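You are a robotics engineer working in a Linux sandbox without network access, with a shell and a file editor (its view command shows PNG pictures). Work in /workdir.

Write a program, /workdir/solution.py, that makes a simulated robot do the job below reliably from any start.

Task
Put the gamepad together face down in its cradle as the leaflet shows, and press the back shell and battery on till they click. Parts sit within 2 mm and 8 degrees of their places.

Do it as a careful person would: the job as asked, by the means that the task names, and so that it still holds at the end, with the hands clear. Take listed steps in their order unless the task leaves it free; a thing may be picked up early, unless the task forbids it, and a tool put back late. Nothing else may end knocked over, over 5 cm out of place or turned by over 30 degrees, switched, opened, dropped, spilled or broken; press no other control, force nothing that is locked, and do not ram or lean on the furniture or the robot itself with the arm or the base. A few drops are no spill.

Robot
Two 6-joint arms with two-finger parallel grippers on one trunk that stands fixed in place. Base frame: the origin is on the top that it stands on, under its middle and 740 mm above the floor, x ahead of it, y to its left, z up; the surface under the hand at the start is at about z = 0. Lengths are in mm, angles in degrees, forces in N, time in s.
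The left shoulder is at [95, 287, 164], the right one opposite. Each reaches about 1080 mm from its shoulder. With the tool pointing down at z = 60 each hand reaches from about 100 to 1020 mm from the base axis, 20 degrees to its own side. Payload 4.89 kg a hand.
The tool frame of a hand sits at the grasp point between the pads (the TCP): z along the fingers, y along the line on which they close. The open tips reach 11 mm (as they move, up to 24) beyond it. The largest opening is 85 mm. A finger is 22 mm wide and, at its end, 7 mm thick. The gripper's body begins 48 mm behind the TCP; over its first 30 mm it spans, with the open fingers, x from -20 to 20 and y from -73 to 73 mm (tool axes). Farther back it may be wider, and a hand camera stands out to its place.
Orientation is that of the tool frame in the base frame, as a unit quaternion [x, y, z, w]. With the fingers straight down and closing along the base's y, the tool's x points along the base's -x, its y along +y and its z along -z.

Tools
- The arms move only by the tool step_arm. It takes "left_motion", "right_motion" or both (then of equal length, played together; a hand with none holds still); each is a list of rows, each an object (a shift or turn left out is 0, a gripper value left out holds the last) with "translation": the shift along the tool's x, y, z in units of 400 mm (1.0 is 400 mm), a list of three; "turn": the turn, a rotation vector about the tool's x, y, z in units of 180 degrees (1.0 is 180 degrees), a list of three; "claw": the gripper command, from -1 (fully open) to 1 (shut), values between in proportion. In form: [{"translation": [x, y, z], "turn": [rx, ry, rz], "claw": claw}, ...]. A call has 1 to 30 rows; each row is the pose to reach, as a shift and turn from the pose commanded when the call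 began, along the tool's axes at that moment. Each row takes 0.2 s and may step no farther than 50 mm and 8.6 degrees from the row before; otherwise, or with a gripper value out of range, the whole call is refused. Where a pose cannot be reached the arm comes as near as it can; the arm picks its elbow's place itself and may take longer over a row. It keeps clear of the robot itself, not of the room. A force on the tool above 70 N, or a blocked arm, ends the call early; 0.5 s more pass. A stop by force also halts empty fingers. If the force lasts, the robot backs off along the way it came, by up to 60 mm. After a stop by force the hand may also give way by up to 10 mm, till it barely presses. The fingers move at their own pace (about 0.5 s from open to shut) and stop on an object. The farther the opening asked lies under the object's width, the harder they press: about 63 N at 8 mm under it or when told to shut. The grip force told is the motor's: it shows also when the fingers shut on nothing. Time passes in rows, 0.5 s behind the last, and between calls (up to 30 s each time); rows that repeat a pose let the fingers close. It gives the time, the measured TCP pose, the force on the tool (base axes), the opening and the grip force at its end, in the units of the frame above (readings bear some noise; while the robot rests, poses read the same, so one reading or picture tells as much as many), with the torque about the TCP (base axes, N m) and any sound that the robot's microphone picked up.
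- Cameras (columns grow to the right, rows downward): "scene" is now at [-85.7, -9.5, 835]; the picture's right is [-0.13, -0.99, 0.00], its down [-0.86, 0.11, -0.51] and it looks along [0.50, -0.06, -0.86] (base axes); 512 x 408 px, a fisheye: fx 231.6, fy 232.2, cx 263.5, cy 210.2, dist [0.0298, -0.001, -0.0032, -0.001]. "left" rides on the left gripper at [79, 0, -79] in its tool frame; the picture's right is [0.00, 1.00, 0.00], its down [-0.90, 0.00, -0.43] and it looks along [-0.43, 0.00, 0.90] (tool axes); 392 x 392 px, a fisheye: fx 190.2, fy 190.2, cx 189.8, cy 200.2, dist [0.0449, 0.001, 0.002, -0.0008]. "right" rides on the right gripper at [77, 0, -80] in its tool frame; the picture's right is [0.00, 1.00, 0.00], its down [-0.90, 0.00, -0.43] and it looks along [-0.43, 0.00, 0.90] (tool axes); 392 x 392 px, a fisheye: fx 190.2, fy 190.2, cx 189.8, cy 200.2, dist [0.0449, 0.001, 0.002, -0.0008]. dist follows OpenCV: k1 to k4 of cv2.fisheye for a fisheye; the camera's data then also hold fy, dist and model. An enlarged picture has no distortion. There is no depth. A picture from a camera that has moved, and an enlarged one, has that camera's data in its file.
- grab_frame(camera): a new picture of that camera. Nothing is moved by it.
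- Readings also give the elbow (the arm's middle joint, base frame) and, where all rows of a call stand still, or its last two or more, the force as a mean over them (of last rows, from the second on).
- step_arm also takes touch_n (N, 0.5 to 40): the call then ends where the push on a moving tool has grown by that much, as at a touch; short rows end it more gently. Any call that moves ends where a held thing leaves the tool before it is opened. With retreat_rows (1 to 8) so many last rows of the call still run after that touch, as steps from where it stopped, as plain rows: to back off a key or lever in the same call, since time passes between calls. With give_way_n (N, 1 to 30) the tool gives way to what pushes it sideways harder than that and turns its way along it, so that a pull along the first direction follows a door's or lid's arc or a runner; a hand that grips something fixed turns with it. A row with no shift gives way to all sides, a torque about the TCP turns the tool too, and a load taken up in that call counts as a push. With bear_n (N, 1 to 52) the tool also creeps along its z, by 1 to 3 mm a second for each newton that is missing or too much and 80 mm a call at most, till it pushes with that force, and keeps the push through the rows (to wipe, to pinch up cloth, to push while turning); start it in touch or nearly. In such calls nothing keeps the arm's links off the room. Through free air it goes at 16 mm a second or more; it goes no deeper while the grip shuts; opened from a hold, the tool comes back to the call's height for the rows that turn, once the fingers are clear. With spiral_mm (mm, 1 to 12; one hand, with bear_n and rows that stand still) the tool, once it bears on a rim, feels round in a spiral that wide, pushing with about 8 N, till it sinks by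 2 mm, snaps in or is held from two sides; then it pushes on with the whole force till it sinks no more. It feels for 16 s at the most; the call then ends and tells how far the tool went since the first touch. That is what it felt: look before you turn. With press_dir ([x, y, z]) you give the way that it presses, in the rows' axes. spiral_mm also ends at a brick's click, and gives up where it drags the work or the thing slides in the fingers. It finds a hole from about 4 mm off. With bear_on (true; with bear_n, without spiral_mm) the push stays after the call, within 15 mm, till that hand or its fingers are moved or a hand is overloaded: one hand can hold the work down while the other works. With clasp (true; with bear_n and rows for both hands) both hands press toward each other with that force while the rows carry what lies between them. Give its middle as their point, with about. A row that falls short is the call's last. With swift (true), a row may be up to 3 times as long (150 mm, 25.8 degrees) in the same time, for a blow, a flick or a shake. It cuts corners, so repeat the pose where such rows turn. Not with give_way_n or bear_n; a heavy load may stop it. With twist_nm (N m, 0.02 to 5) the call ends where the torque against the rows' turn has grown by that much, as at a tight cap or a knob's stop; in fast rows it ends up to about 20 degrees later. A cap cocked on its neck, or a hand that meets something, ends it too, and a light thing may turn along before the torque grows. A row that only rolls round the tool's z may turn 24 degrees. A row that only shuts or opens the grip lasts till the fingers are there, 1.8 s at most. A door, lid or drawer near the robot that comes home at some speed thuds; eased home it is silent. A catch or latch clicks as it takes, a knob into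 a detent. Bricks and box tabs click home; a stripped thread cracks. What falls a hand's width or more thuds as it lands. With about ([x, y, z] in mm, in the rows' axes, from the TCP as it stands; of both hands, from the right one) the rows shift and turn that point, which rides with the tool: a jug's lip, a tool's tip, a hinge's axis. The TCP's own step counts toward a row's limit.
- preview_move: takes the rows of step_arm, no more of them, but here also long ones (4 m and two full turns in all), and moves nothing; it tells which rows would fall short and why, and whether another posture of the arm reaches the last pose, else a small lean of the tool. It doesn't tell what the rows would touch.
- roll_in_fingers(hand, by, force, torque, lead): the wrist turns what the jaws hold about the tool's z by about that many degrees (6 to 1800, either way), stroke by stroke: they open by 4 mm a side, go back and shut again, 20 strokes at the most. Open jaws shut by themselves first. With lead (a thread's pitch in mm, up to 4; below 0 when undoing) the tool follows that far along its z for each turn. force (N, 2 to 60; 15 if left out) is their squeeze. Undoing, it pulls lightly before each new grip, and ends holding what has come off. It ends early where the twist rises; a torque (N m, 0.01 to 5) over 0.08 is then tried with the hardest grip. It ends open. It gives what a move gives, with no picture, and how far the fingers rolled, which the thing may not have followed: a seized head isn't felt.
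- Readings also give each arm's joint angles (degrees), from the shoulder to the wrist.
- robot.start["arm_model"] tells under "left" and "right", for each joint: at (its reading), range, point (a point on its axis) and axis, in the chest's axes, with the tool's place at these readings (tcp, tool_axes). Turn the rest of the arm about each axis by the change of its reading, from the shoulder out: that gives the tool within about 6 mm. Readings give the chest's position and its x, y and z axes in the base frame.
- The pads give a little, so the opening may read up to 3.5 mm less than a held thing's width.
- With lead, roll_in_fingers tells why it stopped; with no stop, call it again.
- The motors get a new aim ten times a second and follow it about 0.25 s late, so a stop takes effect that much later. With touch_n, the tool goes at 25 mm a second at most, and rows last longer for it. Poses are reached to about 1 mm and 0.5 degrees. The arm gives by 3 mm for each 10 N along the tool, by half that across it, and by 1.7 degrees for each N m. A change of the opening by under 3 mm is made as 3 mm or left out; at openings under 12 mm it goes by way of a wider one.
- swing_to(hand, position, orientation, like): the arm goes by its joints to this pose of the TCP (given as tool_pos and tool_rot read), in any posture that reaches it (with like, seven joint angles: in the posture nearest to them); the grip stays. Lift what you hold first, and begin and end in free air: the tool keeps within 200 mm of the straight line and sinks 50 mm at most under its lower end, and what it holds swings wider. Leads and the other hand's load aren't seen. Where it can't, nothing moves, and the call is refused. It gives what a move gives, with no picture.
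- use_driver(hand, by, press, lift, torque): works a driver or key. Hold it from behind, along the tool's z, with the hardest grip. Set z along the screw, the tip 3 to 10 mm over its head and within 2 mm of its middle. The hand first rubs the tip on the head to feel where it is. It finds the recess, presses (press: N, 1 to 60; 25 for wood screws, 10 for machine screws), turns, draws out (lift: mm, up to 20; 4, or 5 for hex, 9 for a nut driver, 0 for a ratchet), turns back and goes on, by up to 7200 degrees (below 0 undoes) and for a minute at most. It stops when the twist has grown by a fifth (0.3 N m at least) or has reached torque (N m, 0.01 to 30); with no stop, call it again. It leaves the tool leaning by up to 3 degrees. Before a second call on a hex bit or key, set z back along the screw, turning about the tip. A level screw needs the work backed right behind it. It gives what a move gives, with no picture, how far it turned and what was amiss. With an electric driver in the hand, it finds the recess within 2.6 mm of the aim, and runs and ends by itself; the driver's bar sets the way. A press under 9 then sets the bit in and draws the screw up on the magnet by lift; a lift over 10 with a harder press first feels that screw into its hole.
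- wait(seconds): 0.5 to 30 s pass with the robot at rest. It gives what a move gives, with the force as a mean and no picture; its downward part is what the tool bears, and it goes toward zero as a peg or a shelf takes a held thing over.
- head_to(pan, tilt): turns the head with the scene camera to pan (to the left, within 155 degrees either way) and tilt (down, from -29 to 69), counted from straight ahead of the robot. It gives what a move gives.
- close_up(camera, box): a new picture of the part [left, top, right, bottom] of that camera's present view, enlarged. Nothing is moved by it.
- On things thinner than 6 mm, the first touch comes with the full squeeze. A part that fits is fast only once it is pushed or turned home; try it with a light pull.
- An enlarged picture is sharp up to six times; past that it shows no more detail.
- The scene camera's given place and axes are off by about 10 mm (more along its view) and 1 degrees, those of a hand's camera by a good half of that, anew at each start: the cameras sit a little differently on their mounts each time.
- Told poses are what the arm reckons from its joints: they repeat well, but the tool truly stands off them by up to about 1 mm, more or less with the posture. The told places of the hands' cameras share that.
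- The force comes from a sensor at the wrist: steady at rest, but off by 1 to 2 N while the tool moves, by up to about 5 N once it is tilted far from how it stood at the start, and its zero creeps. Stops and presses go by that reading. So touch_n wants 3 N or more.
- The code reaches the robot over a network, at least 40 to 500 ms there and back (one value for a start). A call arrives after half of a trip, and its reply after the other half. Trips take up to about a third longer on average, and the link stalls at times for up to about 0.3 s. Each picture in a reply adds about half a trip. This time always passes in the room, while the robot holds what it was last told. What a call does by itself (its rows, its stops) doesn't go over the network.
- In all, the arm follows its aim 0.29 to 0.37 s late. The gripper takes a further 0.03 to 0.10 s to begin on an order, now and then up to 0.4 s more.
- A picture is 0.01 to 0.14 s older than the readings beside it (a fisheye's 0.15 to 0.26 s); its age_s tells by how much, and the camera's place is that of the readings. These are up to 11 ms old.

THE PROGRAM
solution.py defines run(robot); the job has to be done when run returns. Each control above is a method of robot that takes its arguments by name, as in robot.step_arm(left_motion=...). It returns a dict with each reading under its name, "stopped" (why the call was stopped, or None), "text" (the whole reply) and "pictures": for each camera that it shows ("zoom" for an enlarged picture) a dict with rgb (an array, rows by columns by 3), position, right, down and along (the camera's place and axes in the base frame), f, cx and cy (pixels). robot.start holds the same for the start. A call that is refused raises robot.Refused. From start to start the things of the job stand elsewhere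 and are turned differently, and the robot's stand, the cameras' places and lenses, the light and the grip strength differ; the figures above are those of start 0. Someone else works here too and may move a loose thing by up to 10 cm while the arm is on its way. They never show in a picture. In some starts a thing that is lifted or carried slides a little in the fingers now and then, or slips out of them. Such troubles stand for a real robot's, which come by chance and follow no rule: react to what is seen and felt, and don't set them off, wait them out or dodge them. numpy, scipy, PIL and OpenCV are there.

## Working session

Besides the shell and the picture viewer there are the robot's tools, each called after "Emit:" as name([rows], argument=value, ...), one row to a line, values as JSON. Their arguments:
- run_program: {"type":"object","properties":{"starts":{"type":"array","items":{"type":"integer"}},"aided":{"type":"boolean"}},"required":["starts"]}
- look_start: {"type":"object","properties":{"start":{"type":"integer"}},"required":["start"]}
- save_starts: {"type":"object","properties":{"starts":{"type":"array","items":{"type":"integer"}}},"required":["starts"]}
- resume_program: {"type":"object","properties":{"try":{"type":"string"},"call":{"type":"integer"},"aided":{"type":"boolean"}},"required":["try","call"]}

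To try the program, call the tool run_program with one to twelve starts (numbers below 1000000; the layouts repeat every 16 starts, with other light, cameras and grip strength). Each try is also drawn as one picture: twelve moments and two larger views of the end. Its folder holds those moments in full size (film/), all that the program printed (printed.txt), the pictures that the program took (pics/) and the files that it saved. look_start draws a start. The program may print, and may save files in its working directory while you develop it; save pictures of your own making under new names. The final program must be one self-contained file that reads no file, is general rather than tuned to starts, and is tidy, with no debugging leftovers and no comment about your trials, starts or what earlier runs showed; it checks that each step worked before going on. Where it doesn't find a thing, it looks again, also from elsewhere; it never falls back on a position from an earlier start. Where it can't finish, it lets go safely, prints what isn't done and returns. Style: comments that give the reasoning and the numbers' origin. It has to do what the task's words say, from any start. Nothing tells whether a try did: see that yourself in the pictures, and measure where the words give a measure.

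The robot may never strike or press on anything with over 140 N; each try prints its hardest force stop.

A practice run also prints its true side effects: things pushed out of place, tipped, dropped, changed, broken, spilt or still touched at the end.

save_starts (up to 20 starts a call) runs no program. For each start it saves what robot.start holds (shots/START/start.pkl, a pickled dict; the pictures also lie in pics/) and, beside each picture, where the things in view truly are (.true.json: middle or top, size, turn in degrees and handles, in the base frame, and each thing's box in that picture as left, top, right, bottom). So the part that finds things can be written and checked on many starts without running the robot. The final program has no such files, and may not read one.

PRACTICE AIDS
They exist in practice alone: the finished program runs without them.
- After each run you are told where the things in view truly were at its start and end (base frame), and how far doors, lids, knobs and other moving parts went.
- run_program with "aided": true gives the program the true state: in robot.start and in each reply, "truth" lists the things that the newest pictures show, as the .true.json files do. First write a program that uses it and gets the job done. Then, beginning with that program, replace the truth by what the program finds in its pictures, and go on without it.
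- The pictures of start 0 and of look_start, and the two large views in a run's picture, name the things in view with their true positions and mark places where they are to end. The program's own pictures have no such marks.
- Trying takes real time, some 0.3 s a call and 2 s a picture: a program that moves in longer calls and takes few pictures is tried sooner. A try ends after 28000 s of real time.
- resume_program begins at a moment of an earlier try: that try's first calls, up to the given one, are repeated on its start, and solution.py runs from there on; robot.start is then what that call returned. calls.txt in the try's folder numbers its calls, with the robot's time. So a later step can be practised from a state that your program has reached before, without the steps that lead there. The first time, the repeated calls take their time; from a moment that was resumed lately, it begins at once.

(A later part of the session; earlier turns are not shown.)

```bash
cd /workdir; ls; wc -l src/*; cat build.sh; cat src/a_geometry.py src/aa_debug.py src/b_parts.py
```

```text
C6.pkl
C7.pkl
__pycache__
build.sh
cal0.py
cal2.npy
dev.py
lib0.py
m1.py
mk.sh
o1.txt
o2.txt
pics
runs
shots
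solution.py
src
start0
t1.py
t10.py
t11.py
t12.py
t13.py
t14.py
t15.py
t2.py
t3.py
t4.py
t5.py
t6.py
t7.py
t8.py
t9.py
t_collect.py
t_hand.py
t_look.py
t_reach.py
t_run.py
t_x.py
v
vis0.py
  218 src/a_geometry.py
    6 src/aa_debug.py
  187 src/b_parts.py
  373 src/c_vision.py
  327 src/d_arm.py
  281 src/e_bench.py
  109 src/f_grasp.py
  276 src/g_work.py
 1777 total
#!/bin/bash
# build.sh [test file]: src parts + test run() -> solution.py ; without argument uses src/z_run.py
cd /workdir; export LC_ALL=C
if [ -n "$1" ]; then cat src/[a-y]*_*.py "$@" > solution.py; else cat src/[a-z]*_*.py > solution.py; fi
python3 -m py_compile solution.py
import copy
import functools
import itertools

import cv2
import numpy as np
from scipy.optimize import least_squares
from scipy.spatial.transform import Rotation

# ---------------------------------------------------------------------------
# Geometry. Lengths are in mm, angles in degrees, poses are 4x4 matrices.
# ---------------------------------------------------------------------------

X, Y, Z = np.eye(3)


def unit(v):
    v = np.asarray(v, float)
    return v / (np.linalg.norm(v, axis=-1, keepdims=True) + 1e-12)


def rot(axis, degrees=None):
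    """Rotation about an axis, or by a rotation vector in degrees."""
    vector = np.asarray(axis, float) if degrees is None else unit(axis) * degrees
    return cv2.Rodrigues(np.radians(vector))[0]


def rotvec(R):
    return np.degrees(Rotation.from_matrix(R).as_rotvec())


def pose(p=(0, 0, 0), R=None):
    T = np.eye(4)
    T[:3, 3] = p
    if R is not None:
        T[:3, :3] = R
    return T


def inv(T):
    return pose(-T[:3, :3].T @ T[:3, 3], T[:3, :3].T)


def apply(T, points):
    return np.asarray(points, float) @ T[:3, :3].T + T[:3, 3]


def shifted(T, by):
    return pose(T[:3, 3] + by, T[:3, :3])


def flat(x, y, z, yaw=0.0):
    return pose((x, y, z), rot(Z, yaw))


def heading(v):
    return np.degrees(np.arctan2(v[1], v[0]))


def bearing(azimuth, tilt):
    """The direction that is tilted so far from straight up, toward that azimuth."""
    return rot(Z, azimuth) @ rot(Y, tilt) @ Z


def angle_between(a, b):
    return np.degrees(np.arccos(np.clip(unit(a) @ unit(b), -1, 1)))


def tilt_of(T):
    return angle_between(T[:3, 2], Z)


def wrap(degrees, period=360.0):
    return (degrees + period / 2) % period - period / 2


def turn_onto(a, b):
    """The least rotation that takes direction a to direction b."""
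    axis = np.cross(a, b)
    if np.linalg.norm(axis) < 1e-9:
        axis = np.cross(a, X if abs(unit(a)[0]) < 0.9 else Y)
    return rot(axis, angle_between(a, b))


def levelled(T):
    return pose(T[:3, 3], turn_onto(T[:3, 2], Z) @ T[:3, :3])


def arc(cx, cy, r, start, end):
    a = np.radians(np.linspace(start, end, max(2, int(abs(end - start) / 10) + 1)))
    return np.stack([cx + r * np.cos(a), cy + r * np.sin(a)], 1)


def circle(cx, cy, r):
    return arc(cx, cy, r, 0, 360)[:-1]


def rectangle(x0, x1, y0, y1, r=0.0):
    if not r:
        return np.array([[x1, y1], [x0, y1], [x0, y0], [x1, y0]], float)
    return np.vstack([arc(x1 - r, y1 - r, r, 0, 90), arc(x0 + r, y1 - r, r, 90, 180),
                      arc(x0 + r, y0 + r, r, 180, 270), arc(x1 - r, y0 + r, r, 270, 360)])


def cross(cx, cy, length, width):
    a, b = length / 2, width / 2
    arm = np.array([[a, -b], [a, b], [b, b]])
    return np.vstack([arm @ rot(Z, 90 * k)[:2, :2].T for k in range(4)]) + [cx, cy]


def mirrored(half):
    """The whole outline from its half at y > 0, both running counter-clockwise."""
    return np.vstack([half, half[::-1] * [1, -1]])


class Solid:
    """A part's shape as a stack of prisms (outline, z0, z1, holes), with points along its edges.

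    Each edge point has a tangent and the normals of the two faces that meet there. From these
    and a voxel copy of the shape follows which of the points a camera sees.
    """

    def __init__(self, prisms, spacing=1.0, voxel=0.25, fillet=0.0):
        self.prisms = [(np.asarray(p[0], float), p[1], p[2], p[3] if len(p) > 3 else []) for p in prisms]
        self.corners = np.vstack([np.c_[outline, np.full(len(outline), z)]
                                  for outline, z0, z1, _ in self.prisms for z in (z0, z1)])
        self.low, self.high = self.corners.min(0), self.corners.max(0)
        self.middle = (self.low + self.high) / 2
        self.radius = np.linalg.norm(self.corners - self.middle, axis=1).max()
        self.voxel, self.fillet = voxel, fillet
        self._fill_voxels()
        edges = []
        for outline, z0, z1, holes in self.prisms:
            for contour in [outline] + [np.asarray(h, float)[::-1] for h in holes]:
                edges += self._edges_of(contour, z0, z1, spacing)
        self.group = np.concatenate([np.full(len(e[0]), k) for k, e in enumerate(edges)])
        self.points, self.tangents, self.face_a, self.face_b, self.smooth = map(np.concatenate, zip(*edges))
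        self.outside = self.points + 1.6 * voxel * unit(self.face_a + self.face_b)
        # Where two prisms meet flush or in a hollow corner, there is no edge to be seen.
        aside = 1.3 * voxel * (self.face_a - self.face_b) * ~self.smooth[:, None]
        exposed = ~(self.contains(self.outside) | self.contains(self.points + aside)
                    & aside.any(1) | self.contains(self.points - aside) & aside.any(1))
        for name in ('group', 'points', 'tangents', 'face_a', 'face_b', 'smooth', 'outside'):
            setattr(self, name, getattr(self, name)[exposed])

    def _fill_voxels(self):
        self.origin = self.low - 2 * self.voxel
        size = np.ceil((self.high - self.origin) / self.voxel).astype(int) + 3
        self.filled = np.zeros(size, bool)
        heights = self.origin[2] + self.voxel * np.arange(size[2])
        for outline, z0, z1, holes in self.prisms:
            layer = np.zeros(size[:2], np.uint8)
            for value, contour in [(1, outline)] + [(0, h) for h in holes]:
                cells = (np.asarray(contour) - self.origin[:2]) / self.voxel
                cv2.fillPoly(layer, [np.round(cells[:, ::-1] * 16).astype(np.int32)], value, shift=4)
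            self.filled[:, :, (heights >= z0) & (heights <= z1)] |= layer[:, :, None] > 0

    @staticmethod
    def _edges_of(contour, z0, z1, spacing):
        sides = np.roll(contour, -1, 0) - contour
        lengths = np.linalg.norm(sides, axis=1)
        contour, sides, lengths = (a[lengths > 1e-6] for a in (contour, sides, lengths))
        tangents = np.c_[unit(sides), np.zeros(len(sides))]
        normals = np.cross(tangents, Z)
        ends = np.cumsum(lengths)
        count = max(8, int(ends[-1] / spacing))
        along = (np.arange(count) + 0.5) * ends[-1] / count
        k = np.searchsorted(ends, along)
        xy = contour[k] + sides[k] * (1 - (ends[k] - along) / lengths[k])[:, None]
        edges = [(np.c_[xy, np.full(count, z)], tangents[k], normals[k], np.tile(up * Z, (count, 1)),
                  np.zeros(count, bool)) for z, up in ((z1, 1), (z0, -1))]
        # Upright edges: corners, and on round walls the lines that can become the outline.
        rungs = max(1, int((z1 - z0) / spacing))
        heights = z0 + (np.arange(rungs) + 0.5) * (z1 - z0) / rungs
        before = np.roll(normals, 1, 0)
        k = np.repeat(np.arange(len(contour)), rungs)
        smooth = (normals * before).sum(1) > np.cos(np.radians(35))
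        edges.append((np.c_[contour[k], np.tile(heights, len(contour))], np.tile(Z, (len(k), 1)),
                      normals[k], before[k], smooth[k]))
        return edges

    def contains(self, points):
        cells = np.round((points - self.origin) / self.voxel).astype(np.int32)
        np.clip(cells, 0, np.array(self.filled.shape) - 1, out=cells)
        return self.filled[cells[..., 0], cells[..., 1], cells[..., 2]]

    def hides(self, points, eye):
        """Whether this solid lies between each point and the eye (both in its own frame)."""
        rays = unit(eye - points)
        with np.errstate(divide='ignore', invalid='ignore'):
            a, b = (self.low - points) / rays, (self.high - points) / rays
        near = np.maximum(np.nanmax(np.minimum(a, b), axis=1), 0)
        far = np.nanmin(np.maximum(a, b), axis=1)
        through = np.nonzero(far > near)[0]
        hidden = np.zeros(len(points), bool)
        if len(through):
            steps = near[through, None] + np.linspace(0, 1, 32) * (far - near)[through, None]
            hidden[through] = self.contains(points[through, None] + steps[..., None] * rays[through, None]).any(1)
        return hidden

    def seen_from(self, eye):
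        """Indices of the edge points seen from the eye, and which of them lie on an outline."""
        rays = eye - self.points
        front_a, front_b = (rays * self.face_a).sum(1) > 0, (rays * self.face_b).sum(1) > 0
        outline = front_a != front_b
        k = np.nonzero(outline | (front_a & ~self.smooth))[0]
        k = k[~self.hides(self.outside[k], eye)]
        return k, outline[k]

    def rounded(self, k, outline, eye):
        """Where these edge points appear from the eye, given that the edges are rounded."""
        if not self.fillet:
            return self.points[k]
        corner = self.face_a[k] + self.face_b[k]
        grazed = unit(np.cross(self.tangents[k], eye - self.points[k]))
        grazed *= np.sign((grazed * corner).sum(1, keepdims=True))
        shift = np.where(outline[:, None], grazed, unit(corner)) - corner
        return self.points[k] + self.fillet * shift * ~self.smooth[k, None]


import time as _time
_T0 = _time.time()
def note(*a): print('[%4d]' % (_time.time() - _T0), *a, flush=True)
def shown(T): return '%s y%.1f t%.1f' % (np.round(T[:3, 3], 2).tolist(), heading(T[:3, 0]), tilt_of(T))


def tip_depth(opening):
    """How far the finger tips reach beyond the TCP: they swing on links 57 mm long."""
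    return np.sqrt(57.15 ** 2 - (opening / 2 - 5.3) ** 2) - 32.3


def finger_boxes(opening):
    """Boxes (low and high corner in tool axes) round the two pads, their backings and their links."""
    tip, half = tip_depth(opening), opening / 2
    boxes = []
    for low, high in (((-11, half, tip - 38), (11, half + 7.5, tip)),
                      ((-7.5, half + 7.5, tip - 38), (7.5, half + 14.5, tip - 6)),
                      ((-19, min(half + 2, 12), -60), (19, half + 35, tip - 36))):
        boxes += [(np.array(low), np.array(high)),
                  (np.array([low[0], -high[1], low[2]]), np.array([high[0], -low[1], high[2]]))]
    return boxes


# The gripper's knuckles, its body, the box on its back and the camera's housing.
BODY_BOXES = [(np.array(low), np.array(high)) for low, high in (
    ((-20, -73, -90), (20, 73, -46)), ((-42, -45, -200), (42, 45, -76)),
    ((-64, -24, -128), (-40, 24, -76)), ((68, -20, -118), (107, 20, -76)))]


def shell_outline(grow=0.0):
    """Both shells' outline: x runs toward the shoulder keys, y to the left as it lies in the cradle."""
    return mirrored(np.vstack([arc(25, 62, 14 + grow, 0, 90), arc(-3, 62, 14 + grow, 90, 110),
                               arc(-15, 52, 24 + grow, 78, 248), arc(-26.9, 20.6, 9.9 - grow, 68, 0)]))


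def face_shell():
    holes = [circle(6 + dx, 48 + dy, 6) for dx, dy in ((12.5, 0), (-12.5, 0), (0, 12.5), (0, -12.5))]
    home = [circle(18, 0, 6), rectangle(-5.6, -0.4, 3.7, 14.3), rectangle(-5.6, -0.4, -14.3, -3.7)]
    plus = [cross(6, -48, 24.6, 8.6)]
    wall = np.vstack([[[39, 54.5]], shell_outline(), [[39, -54.5], [37, -54.5]], shell_outline(-2)[::-1], [[37, 54.5]]])
    prisms = [(shell_outline(), 0, 2.5, holes + home + plus), (wall, 2.5, 10.2), (rectangle(37, 39, -25, 25), 2.5, 10.2),
              (circle(6, 48, 21), 2.5, 5.4, holes), (rectangle(-12, 28, -19, 19), 2.5, 5.4, home),
              (circle(6, -48, 17), 2.5, 5.4, plus),
              (rectangle(35.2, 36.7, -5, 5), 2.5, 14), (rectangle(-14.7, -13.2, -5, 5), 2.5, 14)]
    for s in (1, -1):
        prisms += [(circle(-26.3, 52.8 * s, 9.2), 2.5, 8, [circle(-26.3, 52.8 * s, 8)]),
                   (circle(18, 15 * s, 3.5), 5, 15), (circle(18, 15 * s, 1.7), 15, 20),
                   (rectangle(29, 30.6, 40 * s - 10, 40 * s + 10), 2.5, 8),
                   (rectangle(7, 17, 73 * s - 0.75, 73 * s + 0.75), 2.5, 14)]
        prisms += [(circle(6 + dx, 48 * s + dy, 1.6), 2.5, 14.5) for dx in (14.2, -14.2) for dy in (14.2, -14.2)]
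    return Solid(prisms, 1.5, 0.4)


def cradle():
    pocket = shell_outline(0.5)
    pocket = pocket[(pocket[:, 1] > 28)]
    cheek = np.vstack([[[39.5, 58], [48, 58]], arc(40, 78, 8, 0, 90), arc(-40, 78, 8, 90, 180), [[-48, 28]], pocket[::-1]])
    return Solid([(rectangle(-51.8, 51.8, -89.8, 89.8), 0, 7.6), (rectangle(-48, 48, -86, 86, 8), 7.6, 13, [shell_outline(-4)]),
                  (cheek, 13, 19), ((cheek * [1, -1])[::-1], 13, 19)], 1.5, 0.5)


def back_shell():
    return Solid([(shell_outline(), 0, 14), (rectangle(-7, 31, -31, 31, 1.5), 14, 18, [rectangle(-4.5, 28.5, -28.5, 28.5)])],
                 1.5, 0.4)


def circuit_board():
    return Solid([(rectangle(-20, 20, -66, 66, 6), 0, 1.6, [circle(10, 15, 2.25), circle(10, -15, 2.25)]),
                  (rectangle(-2.5, 10.5, -45, -27), 1.6, 4), (rectangle(-13.5, -2.5, -5.5, 5.5), 1.6, 2.8),
                  (rectangle(-17.5, -12.5, 45.5, 54.5), 1.6, 5), (rectangle(-17.5, -12.5, -54.5, -45.5), 1.6, 5)], 1.0, 0.3)


def contact_pad():
    quarter = np.vstack([arc(0, 0, 21, -37, 37), arc(14.2, 14.2, 2.75, -30, -240)])
    outline = np.vstack([quarter @ rot(Z, 90 * k)[:2, :2].T for k in range(4)])
    domes = [(circle(dx, dy, r), z0, z1) for dx, dy in ((12.5, 0), (-12.5, 0), (0, 12.5), (0, -12.5))
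             for r, z0, z1 in ((5, 2.5, 4.3), (2.8, 4.3, 4.5))]
    return Solid([(outline, 0, 2.5)] + domes, 1.0, 0.25)


def battery():
    return Solid([(rectangle(-16, 16, -28, 28), 0, 13.4)], 1.0, 0.4, fillet=1.2)


def button():
    return Solid([(circle(0, 0, 4.7), 0, 0.9), (circle(0, 0, 5.8), 0.9, 8), (circle(0, 0, 7.03), 8, 13)], 0.8)


def motor():
    return Solid([(circle(0, 0, 6.4), 0, 1), (circle(0, 0, 7.53), 1, 13), (circle(0, 0, 6.02), 13, 18)], 0.8)


def cross_key():
    return Solid([(cross(0, 0, 23.5, 7.3), 0, 8), (circle(0, 0, 14.5), 8, 11.5), (circle(0, 0, 2.5), 11.5, 12.8)], 0.8)


def menu_strip():
    return Solid([(rectangle(-2, 2, 4.1, 13.9), 0, 7.9), (rectangle(-2, 2, -13.9, -4.1), 0, 7.9),
                  (rectangle(-6, 6, -15.95, 15.95), 7.9, 12)], 0.8, fillet=0.5)


def shoulder_key():
    return Solid([(rectangle(-5.75, -0.65, -17.9, 17.9), 0, 9.9), (rectangle(-0.65, 5.75, -14, 14), 0, 9.9)], 0.8, fillet=0.8)


class Pinch:
    """Two opposite faces to grip: the frame's y runs between them, and they span x and z in that frame.

    offsets: how far beside the pads' middle they may be held.
    """

    def __init__(self, width, x, z, frame=np.eye(4), offsets=(0, -2.5, 2.5, -5, 5, -7.5, 7.5), cost=0.0):
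        self.width, self.frame, self.offsets, self.cost = width, frame, offsets, cost
        self.patch = np.array([[a, 0, b] for a in np.linspace(*x, 9) for b in np.linspace(*z, 9)])


class Kind:
    """What a part looks like, how it can lie, how it can be gripped and how it goes in.

    colours: ranges of hue, saturation and value (against the table's white).
    spins: in how many turns about its z it is the same; flips: whether it is the same upside down.
    rolls: the turns about its y in which it rests.
    depths: how far the finger tips may reach past the top of the faces that they grip.
    entry: how far over its seat it first meets its hole, pins or walls.
    drop: how far over its seat it may be let go, with those already guiding it.
    squeeze: how far under its width the fingers are told to close.
    """

    def __init__(self, name, solid, colours, spins, rolls, pinches, depths, entry, drop, squeeze=2.5, flips=False):
        self.name, self.solid, self.colours, self.spins, self.rolls = name, solid, colours, spins, rolls
        self.pinches, self.depths, self.entry, self.drop, self.squeeze = pinches, depths, entry, drop, squeeze
        self.small = solid.radius < 25
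        self.symmetries = [flat(0, 0, 0, 360 * k / spins) for k in range(spins)]
        if flips:
            self.symmetries.append(pose((0, 0, solid.high[2]), rot(X, 180)))

    def attitudes(self, roll, leaning=False):
        """Rotations in which it may lie with that roll: on a flat top, or leaning on something."""
        yaws = np.arange(0, 360 if roll % 180 else 360 / self.spins, 12 if self.small else 5)
        leans = [rot(bearing(azimuth, 90), 20 if self.small else 9) for azimuth in range(0, 360, 60)]
        return [lean @ rot(Z, yaw) @ rot(Y, roll) for lean in (leans if leaning else [np.eye(3)]) for yaw in yaws]

    def nearest(self, T, like):
        """Of the poses that look the same as T, the one that is turned most like the given one."""
        if self.spins == ROUND:
            return pose(T[:3, 3], turn_onto(like[:3, 2], T[:3, 2]) @ like[:3, :3])
        return max((T @ S for S in self.symmetries), key=lambda U: np.trace(U[:3, :3].T @ like[:3, :3]))

    def upright(self, T):
        """Of the poses that look the same as T, the least tilted; a round part gets a level y."""
        if self.spins == ROUND:
            return pose(T[:3, 3], rot(Z, heading(T[:3, 2]) if tilt_of(T) > 5 else 0) @ rot(Y, tilt_of(T) * (tilt_of(T) > 5)))
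        return min((T @ S for S in self.symmetries[:1] + self.symmetries[self.spins:]), key=tilt_of)


ROUND = 24
ACROSS = flat(0, 0, 0, 90)
PALE, DARK, GREEN = (0, 360, 0, 0.2, 0.55, 9), (0, 360, 0, 0.25, 0, 0.6), (105, 165, 0.1, 1, 0.05, 9)
BOARD_TOP = 10.0
BOARD = Solid([(rectangle(-130, 130, -300, 300), 0, BOARD_TOP)], 10.0, 2.0)
CRADLE = cradle()
BUTTON = button()
BUTTONS = {colour: Kind(colour + ' button', BUTTON, [ranges], ROUND, (0, 80, 180), [Pinch(14, (0, 0), (8, 13))],
                        depths=(2.2, 3, 4, 5.5, 7), entry=8.0, drop=6.5)
           for colour, ranges in (('green', (112, 136, 0.5, 1, 0.15, 9)), ('white', PALE), ('orange', (12, 35, 0.45, 1, 0.2, 9)),
                                  ('blue', (205, 240, 0.4, 1, 0.12, 9)), ('pink', (300, 355, 0.12, 0.65, 0.2, 9)))}
STRIP = Kind('menu strip', menu_strip(), [(0, 360, 0, 0.22, 0.08, 0.8)], 2, (0, 62, 180),
             [Pinch(32, (-5.5, 5.5), (8.2, 11.8)), Pinch(12, (-10, 10), (8.2, 11.8), ACROSS, (0,), 2.0)],
             depths=(2.2, 3, 4, 6, 9), entry=7.9, drop=5.5)
CROSS = Kind('cross key', cross_key(), [DARK], 4, (0, 70, 174),
             [Pinch(29, (0, 0), (8, 11.5), flat(0, 0, 0, turn), (0, -3, 3, -6, 6), abs(turn) / 60) for turn in range(-30, 46, 15)],
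             depths=(2.5, 3.2, 4, 6), entry=8.0, drop=5.5)
MOTOR = Kind('motor', motor(), [(30, 62, 0.45, 1, 0.12, 9), (0, 360, 0, 0.2, 0, 9)], ROUND, (0, 90, 180),
             [Pinch(15, (0, 0), (1, 13))], depths=(2.5, 3.5, 5, 7, 9), entry=5.5, drop=3.0)
KEY = Kind('shoulder key', shoulder_key(), [(348, 12, 0.35, 1, 0.12, 9)], 1, (0, 90, 270),
           [Pinch(36, (-5.3, -1.1), (0.4, 9.6)), Pinch(11.5, (-10, 10), (0.4, 9.6), ACROSS, (0,), 1.0),
            Pinch(10, (-5, 5), (-10, 10), pose((0, 0, 5), rot(X, 90)), (0,), 3.0)],
           depths=(2.5, 3.2, 4, 6), entry=7.7, drop=3.5, flips=True)
PAD = Kind('contact pad', contact_pad(), [(0, 360, 0, 0.2, 0.45, 9)], 4, (0, 180),
           [Pinch(42, (0, 0), (0, 2.5), flat(0, 0, 0, turn), (0, -3, 3, -6, 6), abs(turn) / 30) for turn in range(-20, 21, 10)],
           depths=(1.8, 2.5, 3.3), entry=4.1, drop=4.2)
CIRCUIT = Kind('circuit board', circuit_board(), [(255, 295, 0.35, 1, 0.15, 9)], 1, (0,),
               [Pinch(40, (-3, 3), (0, 1.6), flat(0, y, 0, 90), (0,), abs(y) / 30) for y in (0, -18, 18)],
               depths=(2.8, 3.5, 4.5), entry=5.0, drop=2.5)
FACE = Kind('face shell', face_shell(), [PALE], 1, (0,), [Pinch(56, (-3, 3), (0, 10), flat(11, 0, 0, 90), (0,))],
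            depths=(5.5, 7), entry=6.0, drop=1.0, squeeze=5.0)
BACK = Kind('back shell', back_shell(), [PALE], 1, (0,), [Pinch(56, (-3, 3), (0, 14), flat(11, 0, 0, 90), (0,))],
            depths=(7, 10), entry=4.0, drop=4.0, squeeze=5.0)
BATTERY = Kind('battery', battery(), [DARK], 2, (0, 90),
               [Pinch(32, (-5, 5), (1, 12.6), ACROSS, (0, -7, 7)), Pinch(56, (-5, 5), (1, 12.6), offsets=(0,), cost=2.0)],
               depths=(5, 7), entry=4.0, drop=2.5, squeeze=5.0)
```

```bash
cd /workdir; cat src/d_arm.py src/f_grasp.py
```

```text
# ---------------------------------------------------------------------------
# The arms
# ---------------------------------------------------------------------------

DOWN = np.diag([-1.0, 1.0, -1.0])    # fingers down, closing along y, camera on the robot's side
ROW_MM, ROW_DEG = 40.0, 7.5          # under step_arm's limits of 50 mm and 8.6 degrees a row
HOVER_Z = 85.0                       # TCP height that keeps the finger tips over all that lies on the table
TRAVEL_Z = 110.0                     # TCP height that clears everything on the table but the leaflet
POLE_ROOM = 230.0                    # from this x on, the hand can turn without meeting the robot's pole
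CAMERA_AT = np.array([77.0, 0.0, -80.0])     # a hand camera's nominal place in tool axes,
CAMERA_LEAN = 25.5                           # and its lean toward the fingers


class Failed(Exception):
    """A step that could not be done."""


class Lost(Failed):
    """The part is no longer between the fingers."""


def tool_rotation(yaw, pitch=0.0):
    """Fingers down, turned by yaw; with pitch > 0 the camera's side is raised."""
    return rot(Z, yaw) @ rot(Y, pitch) @ DOWN


def yaw_and_lean(R):
    """Splits a tool rotation into a turn about the vertical and the lean that remains."""
    lean = turn_onto(-Z, R[:, 2])
    yaw = heading((lean.T @ R @ DOWN)[:, 0])
    return yaw, rotvec(rot(Z, -yaw) @ R @ DOWN)


def straight(start, end, step=ROW_MM):
    """Poses on the straight way to end, at most one row apart."""
    turn = rotvec(end[:3, :3] @ start[:3, :3].T)
    shift = end[:3, 3] - start[:3, 3]
    count = int(np.ceil(max(np.linalg.norm(shift) / step, np.linalg.norm(turn) / ROW_DEG, 1)))
    return [pose(start[:3, 3] + shift * k / count, rot(turn * k / count) @ start[:3, :3])
            for k in range(1, count + 1)]


def through(*poses):
    """The rows from the first pose through the others."""
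    return [T for a, b in zip(poses, poses[1:]) if not np.allclose(a, b, atol=1e-3) for T in straight(a, b)]


def clear_of_pole(T, margin):
    """Whether the hand's corners keep off the robot's pole, which is 30 mm in radius over its foot."""
    corners = apply(T, [[0, 0, 0], [0, 60, -60], [0, -60, -60], [100, 0, -95], [-60, 0, -100], [0, 0, -160]])
    return np.linalg.norm(corners[:, :2], axis=1).min() > 45 + margin


class Chain:
    """An arm's kinematics, from the joint axes that the robot tells."""

    def __init__(self, model, chest):
        turning = [k for k, axis in enumerate(model['axis']) if np.any(axis)]
        self.turning = turning
        self.zero = np.array(model['at'], float)[turning]
        self.limits = np.array(model['range'], float)[turning]
        self.points = apply(chest, model['point'])[turning]
        self.axes = unit(np.array(model['axis'])[turning] @ chest[:3, :3].T)
        axes = Rotation.from_matrix(np.array(model['tool_axes']).T).as_matrix()
        self.tool = chest @ pose(model['tcp'], axes)
        self.base = self.points[0] * [1, 1, 0]

    def forward(self, joints):
        """The tool's pose, and each joint's point and axis."""
        T, points, axes = np.eye(4), np.empty((6, 3)), np.empty((6, 3))
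        for k in range(6):
            points[k], axes[k] = apply(T, self.points[k]), T[:3, :3] @ self.axes[k]
            R = cv2.Rodrigues(self.axes[k] * np.radians(joints[k] - self.zero[k]))[0]
            T = T @ pose(self.points[k] - R @ self.points[k], R)
        return T @ self.tool, points, axes

    def solve(self, target, joints):
        """The joints, near the given ones, that reach the target, with their points; else None."""
        for _ in range(12):
            T, points, axes = self.forward(joints)
            turn = cv2.Rodrigues(target[:3, :3] @ T[:3, :3].T)[0].ravel()
            error = np.r_[target[:3, 3] - T[:3, 3], 200 * turn]
            if np.abs(error).max() < 1.0:
                inside = (joints > self.limits[:, 0] + 2) & (joints < self.limits[:, 1] - 2)
                return (joints, points) if inside.all() else None
            jacobian = np.vstack([np.cross(axes, T[:3, 3] - points).T, 200 * axes.T])
            step = np.degrees(np.linalg.solve(jacobian.T @ jacobian + np.eye(6), jacobian.T @ error))
            joints = joints + step * min(1.0, 25 / np.abs(step).max())
        return None


class Rig:
    """The robot with its latest readings, and what is known of the room."""

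    def __init__(self, robot):
        self.robot = robot
        self.reading = robot.start
        self.wall_y = -540.0      # until the cradle is found: a wall may stand this near the right arm's foot
        self.left, self.right = Arm(self, 'left'), Arm(self, 'right')

    def call(self, tool, **arguments):
        reply = getattr(self.robot, tool)(**arguments)
        if 'left_tool_pos' in reply:
            self.reading = reply
        return reply


class Arm:
    def __init__(self, rig, side):
        self.rig, self.side = rig, side
        start = rig.robot.start
        chest = pose(start['chest position'], np.array(start['chest axes'], float).T)
        self.chain = Chain(start['arm_model'][side], chest)
        self.lens = start['pictures'][side]
        self.mount = pose(CAMERA_AT, rot(Y, -CAMERA_LEAN) @ rot(Z, 90))
        self.told_offsets = []
        self.correction = np.eye(4)
        self.white = np.full(3, 200.0)

    @property
    def force(self):
        return np.array(self.read('force'), float)

    def read(self, name):
        return self.rig.reading[self.side + '_' + name]

    @property
    def pose(self):
        return pose(self.read('tool_pos'), Rotation.from_quat(self.read('tool_rot')).as_matrix())

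    @property
    def joints(self):
        return np.array(self.read('joint angles'), float)[self.chain.turning]

    @property
    def opening(self):
        return float(self.read('grip_width'))

    # Planning

    def trace(self, poses, joints=None):
        """The joints at the end of these poses; None if one is out of reach or too near the room."""
        joints = self.joints if joints is None else joints
        for T in poses:
            solved = self.chain.solve(T, joints)
            if solved is None or not self.clear_of_room(T, solved[1]):
                return None
            joints = solved[0]
        return joints

    def can_stand(self, T):
        """Whether some posture like the present one reaches T, clear of the room."""
        yaw, lean = yaw_and_lean(T[:3, :3])
        here = self.pose
        swing = wrap(heading(T[:3, 3] - self.chain.base) - heading(here[:3, 3] - self.chain.base))
        guess = self.joints + np.r_[swing, 0, 0, 0, 0, swing - yaw + yaw_and_lean(here[:3, :3])[0]]
        guess[5] = wrap(guess[5])
        return self.trace([T], guess) is not None

    def clear_of_room(self, T, points):
        # The joints' housings are 60 mm in radius; 25 mm more are kept free.
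        links = np.vstack([points[2:], points[2] + points[1] - points[0]])
        hand = apply(T, [[0, 0, 0], [0, 60, -60], [0, -60, -60], CAMERA_AT, [0, 0, -160]])
        if points[2:, 2].min() < 100 or links[:, 1].min() < self.rig.wall_y + 85 or hand[:, 1].min() < self.rig.wall_y + 50:
            return False
        # The leaflet leans back from x = 480 on the table to x = 650 at its top, 265 mm up.
        for spots, radius in ((hand, 25), (points[3:], 70)):
            if ((spots[:, 2] < 265 + radius) & (spots[:, 0] > 480 + 0.64 * spots[:, 2] - radius)).any():
                return False
        return True

    def sweep(self, start, end, whole_turns):
        """Poses on an arc round the arm's foot, so that the hand never cuts close to it."""
        a, b = start[:3, 3] - self.chain.base, end[:3, 3] - self.chain.base
        (yaw_a, lean_a), (yaw_b, lean_b) = yaw_and_lean(start[:3, :3]), yaw_and_lean(end[:3, :3])
        first = np.r_[np.hypot(*a[:2]), heading(a), a[2], yaw_a, lean_a]
        change = np.r_[np.hypot(*b[:2]), heading(b), b[2], yaw_b, lean_b] - first
        change[3] = wrap(change[3]) + 360 * whole_turns
        way = np.linalg.norm([change[0], np.radians(change[1]) * (first[0] + max(change[0], 0)), change[2]])
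        count = int(np.ceil(max(way / ROW_MM, np.linalg.norm(change[3:]) / ROW_DEG, 1)))
        steps = first + np.arange(1, count + 1)[:, None] / count * change
        return [pose(self.chain.base + rot(Z, s[1]) @ [s[0], 0, s[2]], rot(Z, s[3]) @ rot(s[4:]) @ DOWN)
                for s in steps]

    def routes(self, start, end, height):
        """Ways from start to end: up, over and down, with the hand turning either way round.

        Beside the robot's pole the hand has no room to turn, so there it may first go straight out ahead.
        """
        detours = (False, True) if min(start[0, 3], end[0, 3]) < POLE_ROOM else (False,)
        for lift in (0, 70, 160):
            over_start, over_end = (shifted(T, Z * max(0, height + lift - T[2, 3])) for T in (start, end))
            for detour in detours:
                out, back = (shifted(T, X * detour * max(0, POLE_ROOM - T[0, 3])) for T in (over_start, over_end))
                for whole_turns in (0, 1, -1):
                    yield (through(start, over_start, out) + self.sweep(out, back, whole_turns)
                           + through(back, over_end, end))

    def plan(self, end, then=(), opening=None, height=TRAVEL_Z):
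        """A way to end that the arm can go, and from which it can go on through the poses of then."""
        onward = through(end, *then)
        previews = 0
        for route in self.routes(self.pose, end, height):
            if all(clear_of_pole(T, 0) for T in route) and self.trace(route + onward) is not None:
                if self.self_clear(route + onward, opening):
                    return route
                previews += 1
                if previews == 3:
                    break
        return None

    def self_clear(self, poses, opening=None):
        """Asks the robot whether it would meet itself or its stand on the way."""
        stride = int(np.ceil(len(poses) / 30))
        reply = self.rig.call('preview_move', **{self.side + '_motion': self.rows(poses[::-stride][::-1], opening)})
        return 'fall short' not in reply['text']

    # Moving

    def rows(self, poses, opening=None):
        back = inv(self.pose)
        rows = [{'translation': ((back @ T)[:3, 3] / 400).tolist(), 'turn': (rotvec((back @ T)[:3, :3]) / 180).tolist()}
                for T in poses]
        if opening is not None:
            for row in rows:
                row['claw'] = float(np.clip(1 - opening / 42.5, -1, 1))
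        return rows

    def play(self, poses, opening=None, **options):
        """Goes through the poses; gives the reason if the robot stopped early."""
        while poses:
            # A call holds 30 rows, and a row's turn is counted from the call's start.
            count = 20 if len(poses) > 24 else len(poses)
            reply = self.rig.call('step_arm', **{self.side + '_motion': self.rows(poses[:count], opening)}, **options)
            if reply['stopped']:
                return reply['stopped']
            poses = poses[count:]
        return None

    def follow(self, poses, opening=None):
        """Goes through the poses in free air, and comes to rest so that a picture is of that place."""
        stopped = self.play(poses + poses[-1:] * 2, opening)
        if stopped:
            raise (Lost if 'left the' in stopped else Failed)(stopped)
        if np.linalg.norm(self.pose[:3, 3] - poses[-1][:3, 3]) > 8:
            raise Failed('the %s arm fell short of its aim' % self.side)

    def move(self, end, opening=None, step=ROW_MM):
        self.follow(straight(self.pose, end, step), opening)

    def travel(self, end, opening=None, height=TRAVEL_Z):
        route = self.plan(end, opening=opening, height=height)
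        if route is None:
            raise Failed('no way for the %s arm' % self.side)
        self.follow(route, opening)

    # The hand's camera

    def told_camera(self, data):
        axes = Rotation.from_matrix(np.stack([data['right'], data['down'], data['along']], 1)).as_matrix()
        return pose(data['position'], axes)

    def picture(self, data):
        """The picture with its camera's true pose.

        The told camera pose is finer than the told tool pose, but stands off it by a fixed shift.
        """
        told = self.told_camera(data)
        self.told_offsets.append(told[:3, 3] - apply(self.pose, CAMERA_AT))
        told = shifted(told, -np.mean(self.told_offsets, 0))
        picture = Picture(data, told @ self.correction)
        picture.told, picture.white = told, self.white
        picture.tool, picture.opening = told @ inv(self.mount), self.opening
        return picture

    def grab(self):
        return self.picture(self.rig.call('grab_frame', camera=self.side)['pictures'][self.side])

    def zoom(self, points, margin=5.0):
        """An enlarged picture that holds these points, with a margin (mm) round them."""
        wide = Picture(self.lens, self.pose @ self.mount @ self.correction)
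        points = np.atleast_2d(points)
        pixels = wide.project(points)
        size = np.array(wide.rgb.shape[1::-1])
        # Past six times an enlarged picture shows no more detail.
        half = np.ptp(pixels, axis=0).max() / 2 + margin * wide.f[0] / np.linalg.norm(points.mean(0) - wide.eye)
        half = np.clip(half, size.min() / 12, size.min() / 2 - 1)
        centre = np.clip((pixels.min(0) + pixels.max(0)) / 2, half, size - half)
        box = [int(round(v)) for v in (*(centre - half), *(centre + half))]
        return self.picture(self.rig.call('close_up', camera=self.side, box=box)['pictures']['zoom'])

    def viewpoints(self, target, eye, yaws=None):
        """Tool poses with the camera at eye and the target well in view, those with the least turning first."""
        present = yaw_and_lean(self.pose[:3, :3])[0]
        found = []
        for yaw in (present + np.arange(-150, 181, 30) if yaws is None else yaws):
            for pitch in (0, 15, -15, 30, 45):
                R = tool_rotation(yaw, pitch)
                view = Picture(self.lens, pose(eye - R @ CAMERA_AT, R) @ self.mount)
                view.tool, view.opening = view.camera @ inv(self.mount), self.opening
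                off_axis = angle_between(target - eye, view.camera[:3, 2])
                ring = target + np.c_[circle(0, 0, 22)[::4], np.zeros(9)]
                if off_axis < 38 and view.tool[2, 3] > HOVER_Z and not view.behind_hand(ring).any():
                    found.append((abs(wrap(yaw - present)) + abs(pitch) + off_axis ** 2 / 30, view.tool))
        return [T for _, T in sorted(found, key=lambda pair: pair[0])]

    def look_from(self, target, eye, yaws=None):
        """Takes the camera to eye, facing the target. Tells whether the arm could get there."""
        tried = 0
        for T in self.viewpoints(target, eye, yaws):
            if self.can_stand(T):
                route = self.plan(T, height=HOVER_Z)
                if route:
                    self.follow(route)
                    return True
                tried += 1
                if tried == 4:
                    break
        return False

    def park(self):
        """Swings the arm round its foot to behind the robot, where its elbow and shoulder are out of the way."""
        outward = 1 if self.side == 'left' else -1
        place = self.chain.base + rot(Z, 140 * outward) @ [400, 0, 400]
        self.travel(pose(place, tool_rotation(140 * outward)), height=400)


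# ---------------------------------------------------------------------------
# Choosing a grip that suits both where a part lies and where it is to go
# ---------------------------------------------------------------------------

PICK_GAPE = 7.0      # how much wider than the part the fingers come down on it,
RELEASE_GAPE = 3.5   # and how much wider they open in the shell, where there is little room
STANDOFF = 40.0      # from this far back along the fingers the hand looks once more and goes in
MAX_LEAN = 58.0      # beyond this lean the hand's back would meet the table


def box_skin(low, high, spacing):
    axes = [np.linspace(a, b, int(np.ceil((b - a) / spacing)) + 1) for a, b in zip(low, high)]
    points = np.stack(np.meshgrid(*axes), -1).reshape(-1, 3)
    return points[((points == low) | (points == high)).any(1)]


@functools.lru_cache(maxsize=None)
def hand_skin(narrow, wide):
    """Points on the hand while its opening goes from narrow to wide: dense on the finger tips."""
    points = [box_skin(low, high, 14) for low, high in BODY_BOXES]
    for opening in (narrow, wide):
        for low, high in finger_boxes(opening):
            points.append(box_skin(low, high, 7))
            if high[2] > 0:
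                points.append(box_skin(np.r_[low[:2], high[2] - 4], high, 2))
    return np.vstack(points)


class Grasp:
    """A way to hold a part: the tool's pose in the part's frame."""

    def __init__(self, T, width, cost):
        self.T, self.width, self.cost = T, width, cost


def grasps_of(kind, angles):
    """Grips at each of the part's pinches, with the hand turned by these angles about the line of closing."""
    sides = (0, 180) if kind.spins % 2 else (0,)
    for pinch, angle, side in itertools.product(kind.pinches, angles, sides):
        R = rot(Y, angle) @ rot(Z, side) @ DOWN
        patch, tip = pinch.patch @ R, tip_depth(pinch.width - 1)
        for depth, offset in itertools.product(kind.depths, pinch.offsets):
            origin = np.array([patch[:, 0].mean() + offset, 0, patch[:, 2].min() + depth - tip])
            spots = patch - origin
            held = spots[(np.abs(spots[:, 0]) < 10) & (spots[:, 2] <= tip)]
            if len(held) < 9 or np.ptp(held, axis=0).max() < 1.5:
                continue
            # A deep hold in the pads' middle is the surest.
            cost = pinch.cost + 9 / min(depth, 7) + 0.015 * offset ** 2 + 0.2 * (1 - len(held) / len(patch))
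            yield Grasp(pinch.frame @ pose(R @ origin, R), pinch.width, cost)


def leans(poses):
    return np.degrees(np.arccos(np.clip(-poses[:, 2, 2], -1, 1)))


class Goal:
    """Poses that a part may be put in, the ground there, and how far over it the part may be let go."""

    def __init__(self, poses, terrain, drop):
        self.poses, self.drop = np.array(poses), drop
        self.tight, self.roomy = terrain.widened(0.5), terrain.widened(1.5)

    def lifts(self, tools, width, ground=None):
        """How far over these poses the tool has to stay for the opening fingers to touch nothing."""
        return np.maximum(0.5 - (ground or self.tight).gaps(tools, hand_skin(width, width + RELEASE_GAPE)), 0)

    def options(self, grasp):
        """The tool's poses that put the part there in this grip, with their costs, the cheapest first."""
        tools = self.poses @ grasp.T
        tools = tools[leans(tools) < MAX_LEAN]
        if len(tools):
            tools = tools[self.lifts(tools, grasp.width) <= self.drop]
        if not len(tools):
            return []
        costs = 0.07 * leans(tools) + sum(0.25 * np.minimum(self.lifts(tools, grasp.width, ground), 8)
                                          for ground in (self.tight, self.roomy))
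        return [(costs[k], tools[k]) for k in np.argsort(costs)]


class Transfer:
    """A grip with the tool's poses for taking the part and for putting it down."""

    def __init__(self, cost, grasp, take, puts):
        self.cost, self.grasp, self.take, self.puts = cost, grasp, take, puts


def transfers(kind, sighting, terrain, goal, present):
    """The ways to bring the part to the goal in one grip, the best first."""
    places = np.array([sighting.T @ S for S in kind.symmetries])
    hard, soft = terrain.widened(1.5), terrain.raised(sighting.clutter).widened(3.0)
    level = tilt_of(sighting.T) < 5 and all(min(tilt_of(T), 180 - tilt_of(T)) < 5 for T in goal.poses)
    found = []
    for grasp in grasps_of(kind, (0, -8, 8, -16, 16, -26, 26) if level else range(-180, 180, 10)):
        tools = places @ grasp.T
        # The line of closing has to be near level for both fingers to clear the ground.
        tools = tools[(leans(tools) < MAX_LEAN) & (np.abs(tools[:, 2, 1]) < 0.6)]
        skin = hand_skin(grasp.width, grasp.width + PICK_GAPE)
        puts = goal.options(grasp) if len(tools) else []
        if not puts:
            continue
        tools = tools[hard.gaps(tools, skin) > 1.0]
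        for tool, gap in zip(tools, soft.gaps(tools, skin) if len(tools) else ()):
            turn = np.linalg.norm(rotvec(tool[:3, :3] @ present[:3, :3].T))
            cost = grasp.cost + puts[0][0] + 0.04 * leans(tool[None])[0] + np.clip(2 - gap, 0, 5) + turn / 600
            found.append(Transfer(cost, grasp, tool, [T for _, T in puts]))
    return sorted(found, key=lambda transfer: transfer.cost)
```

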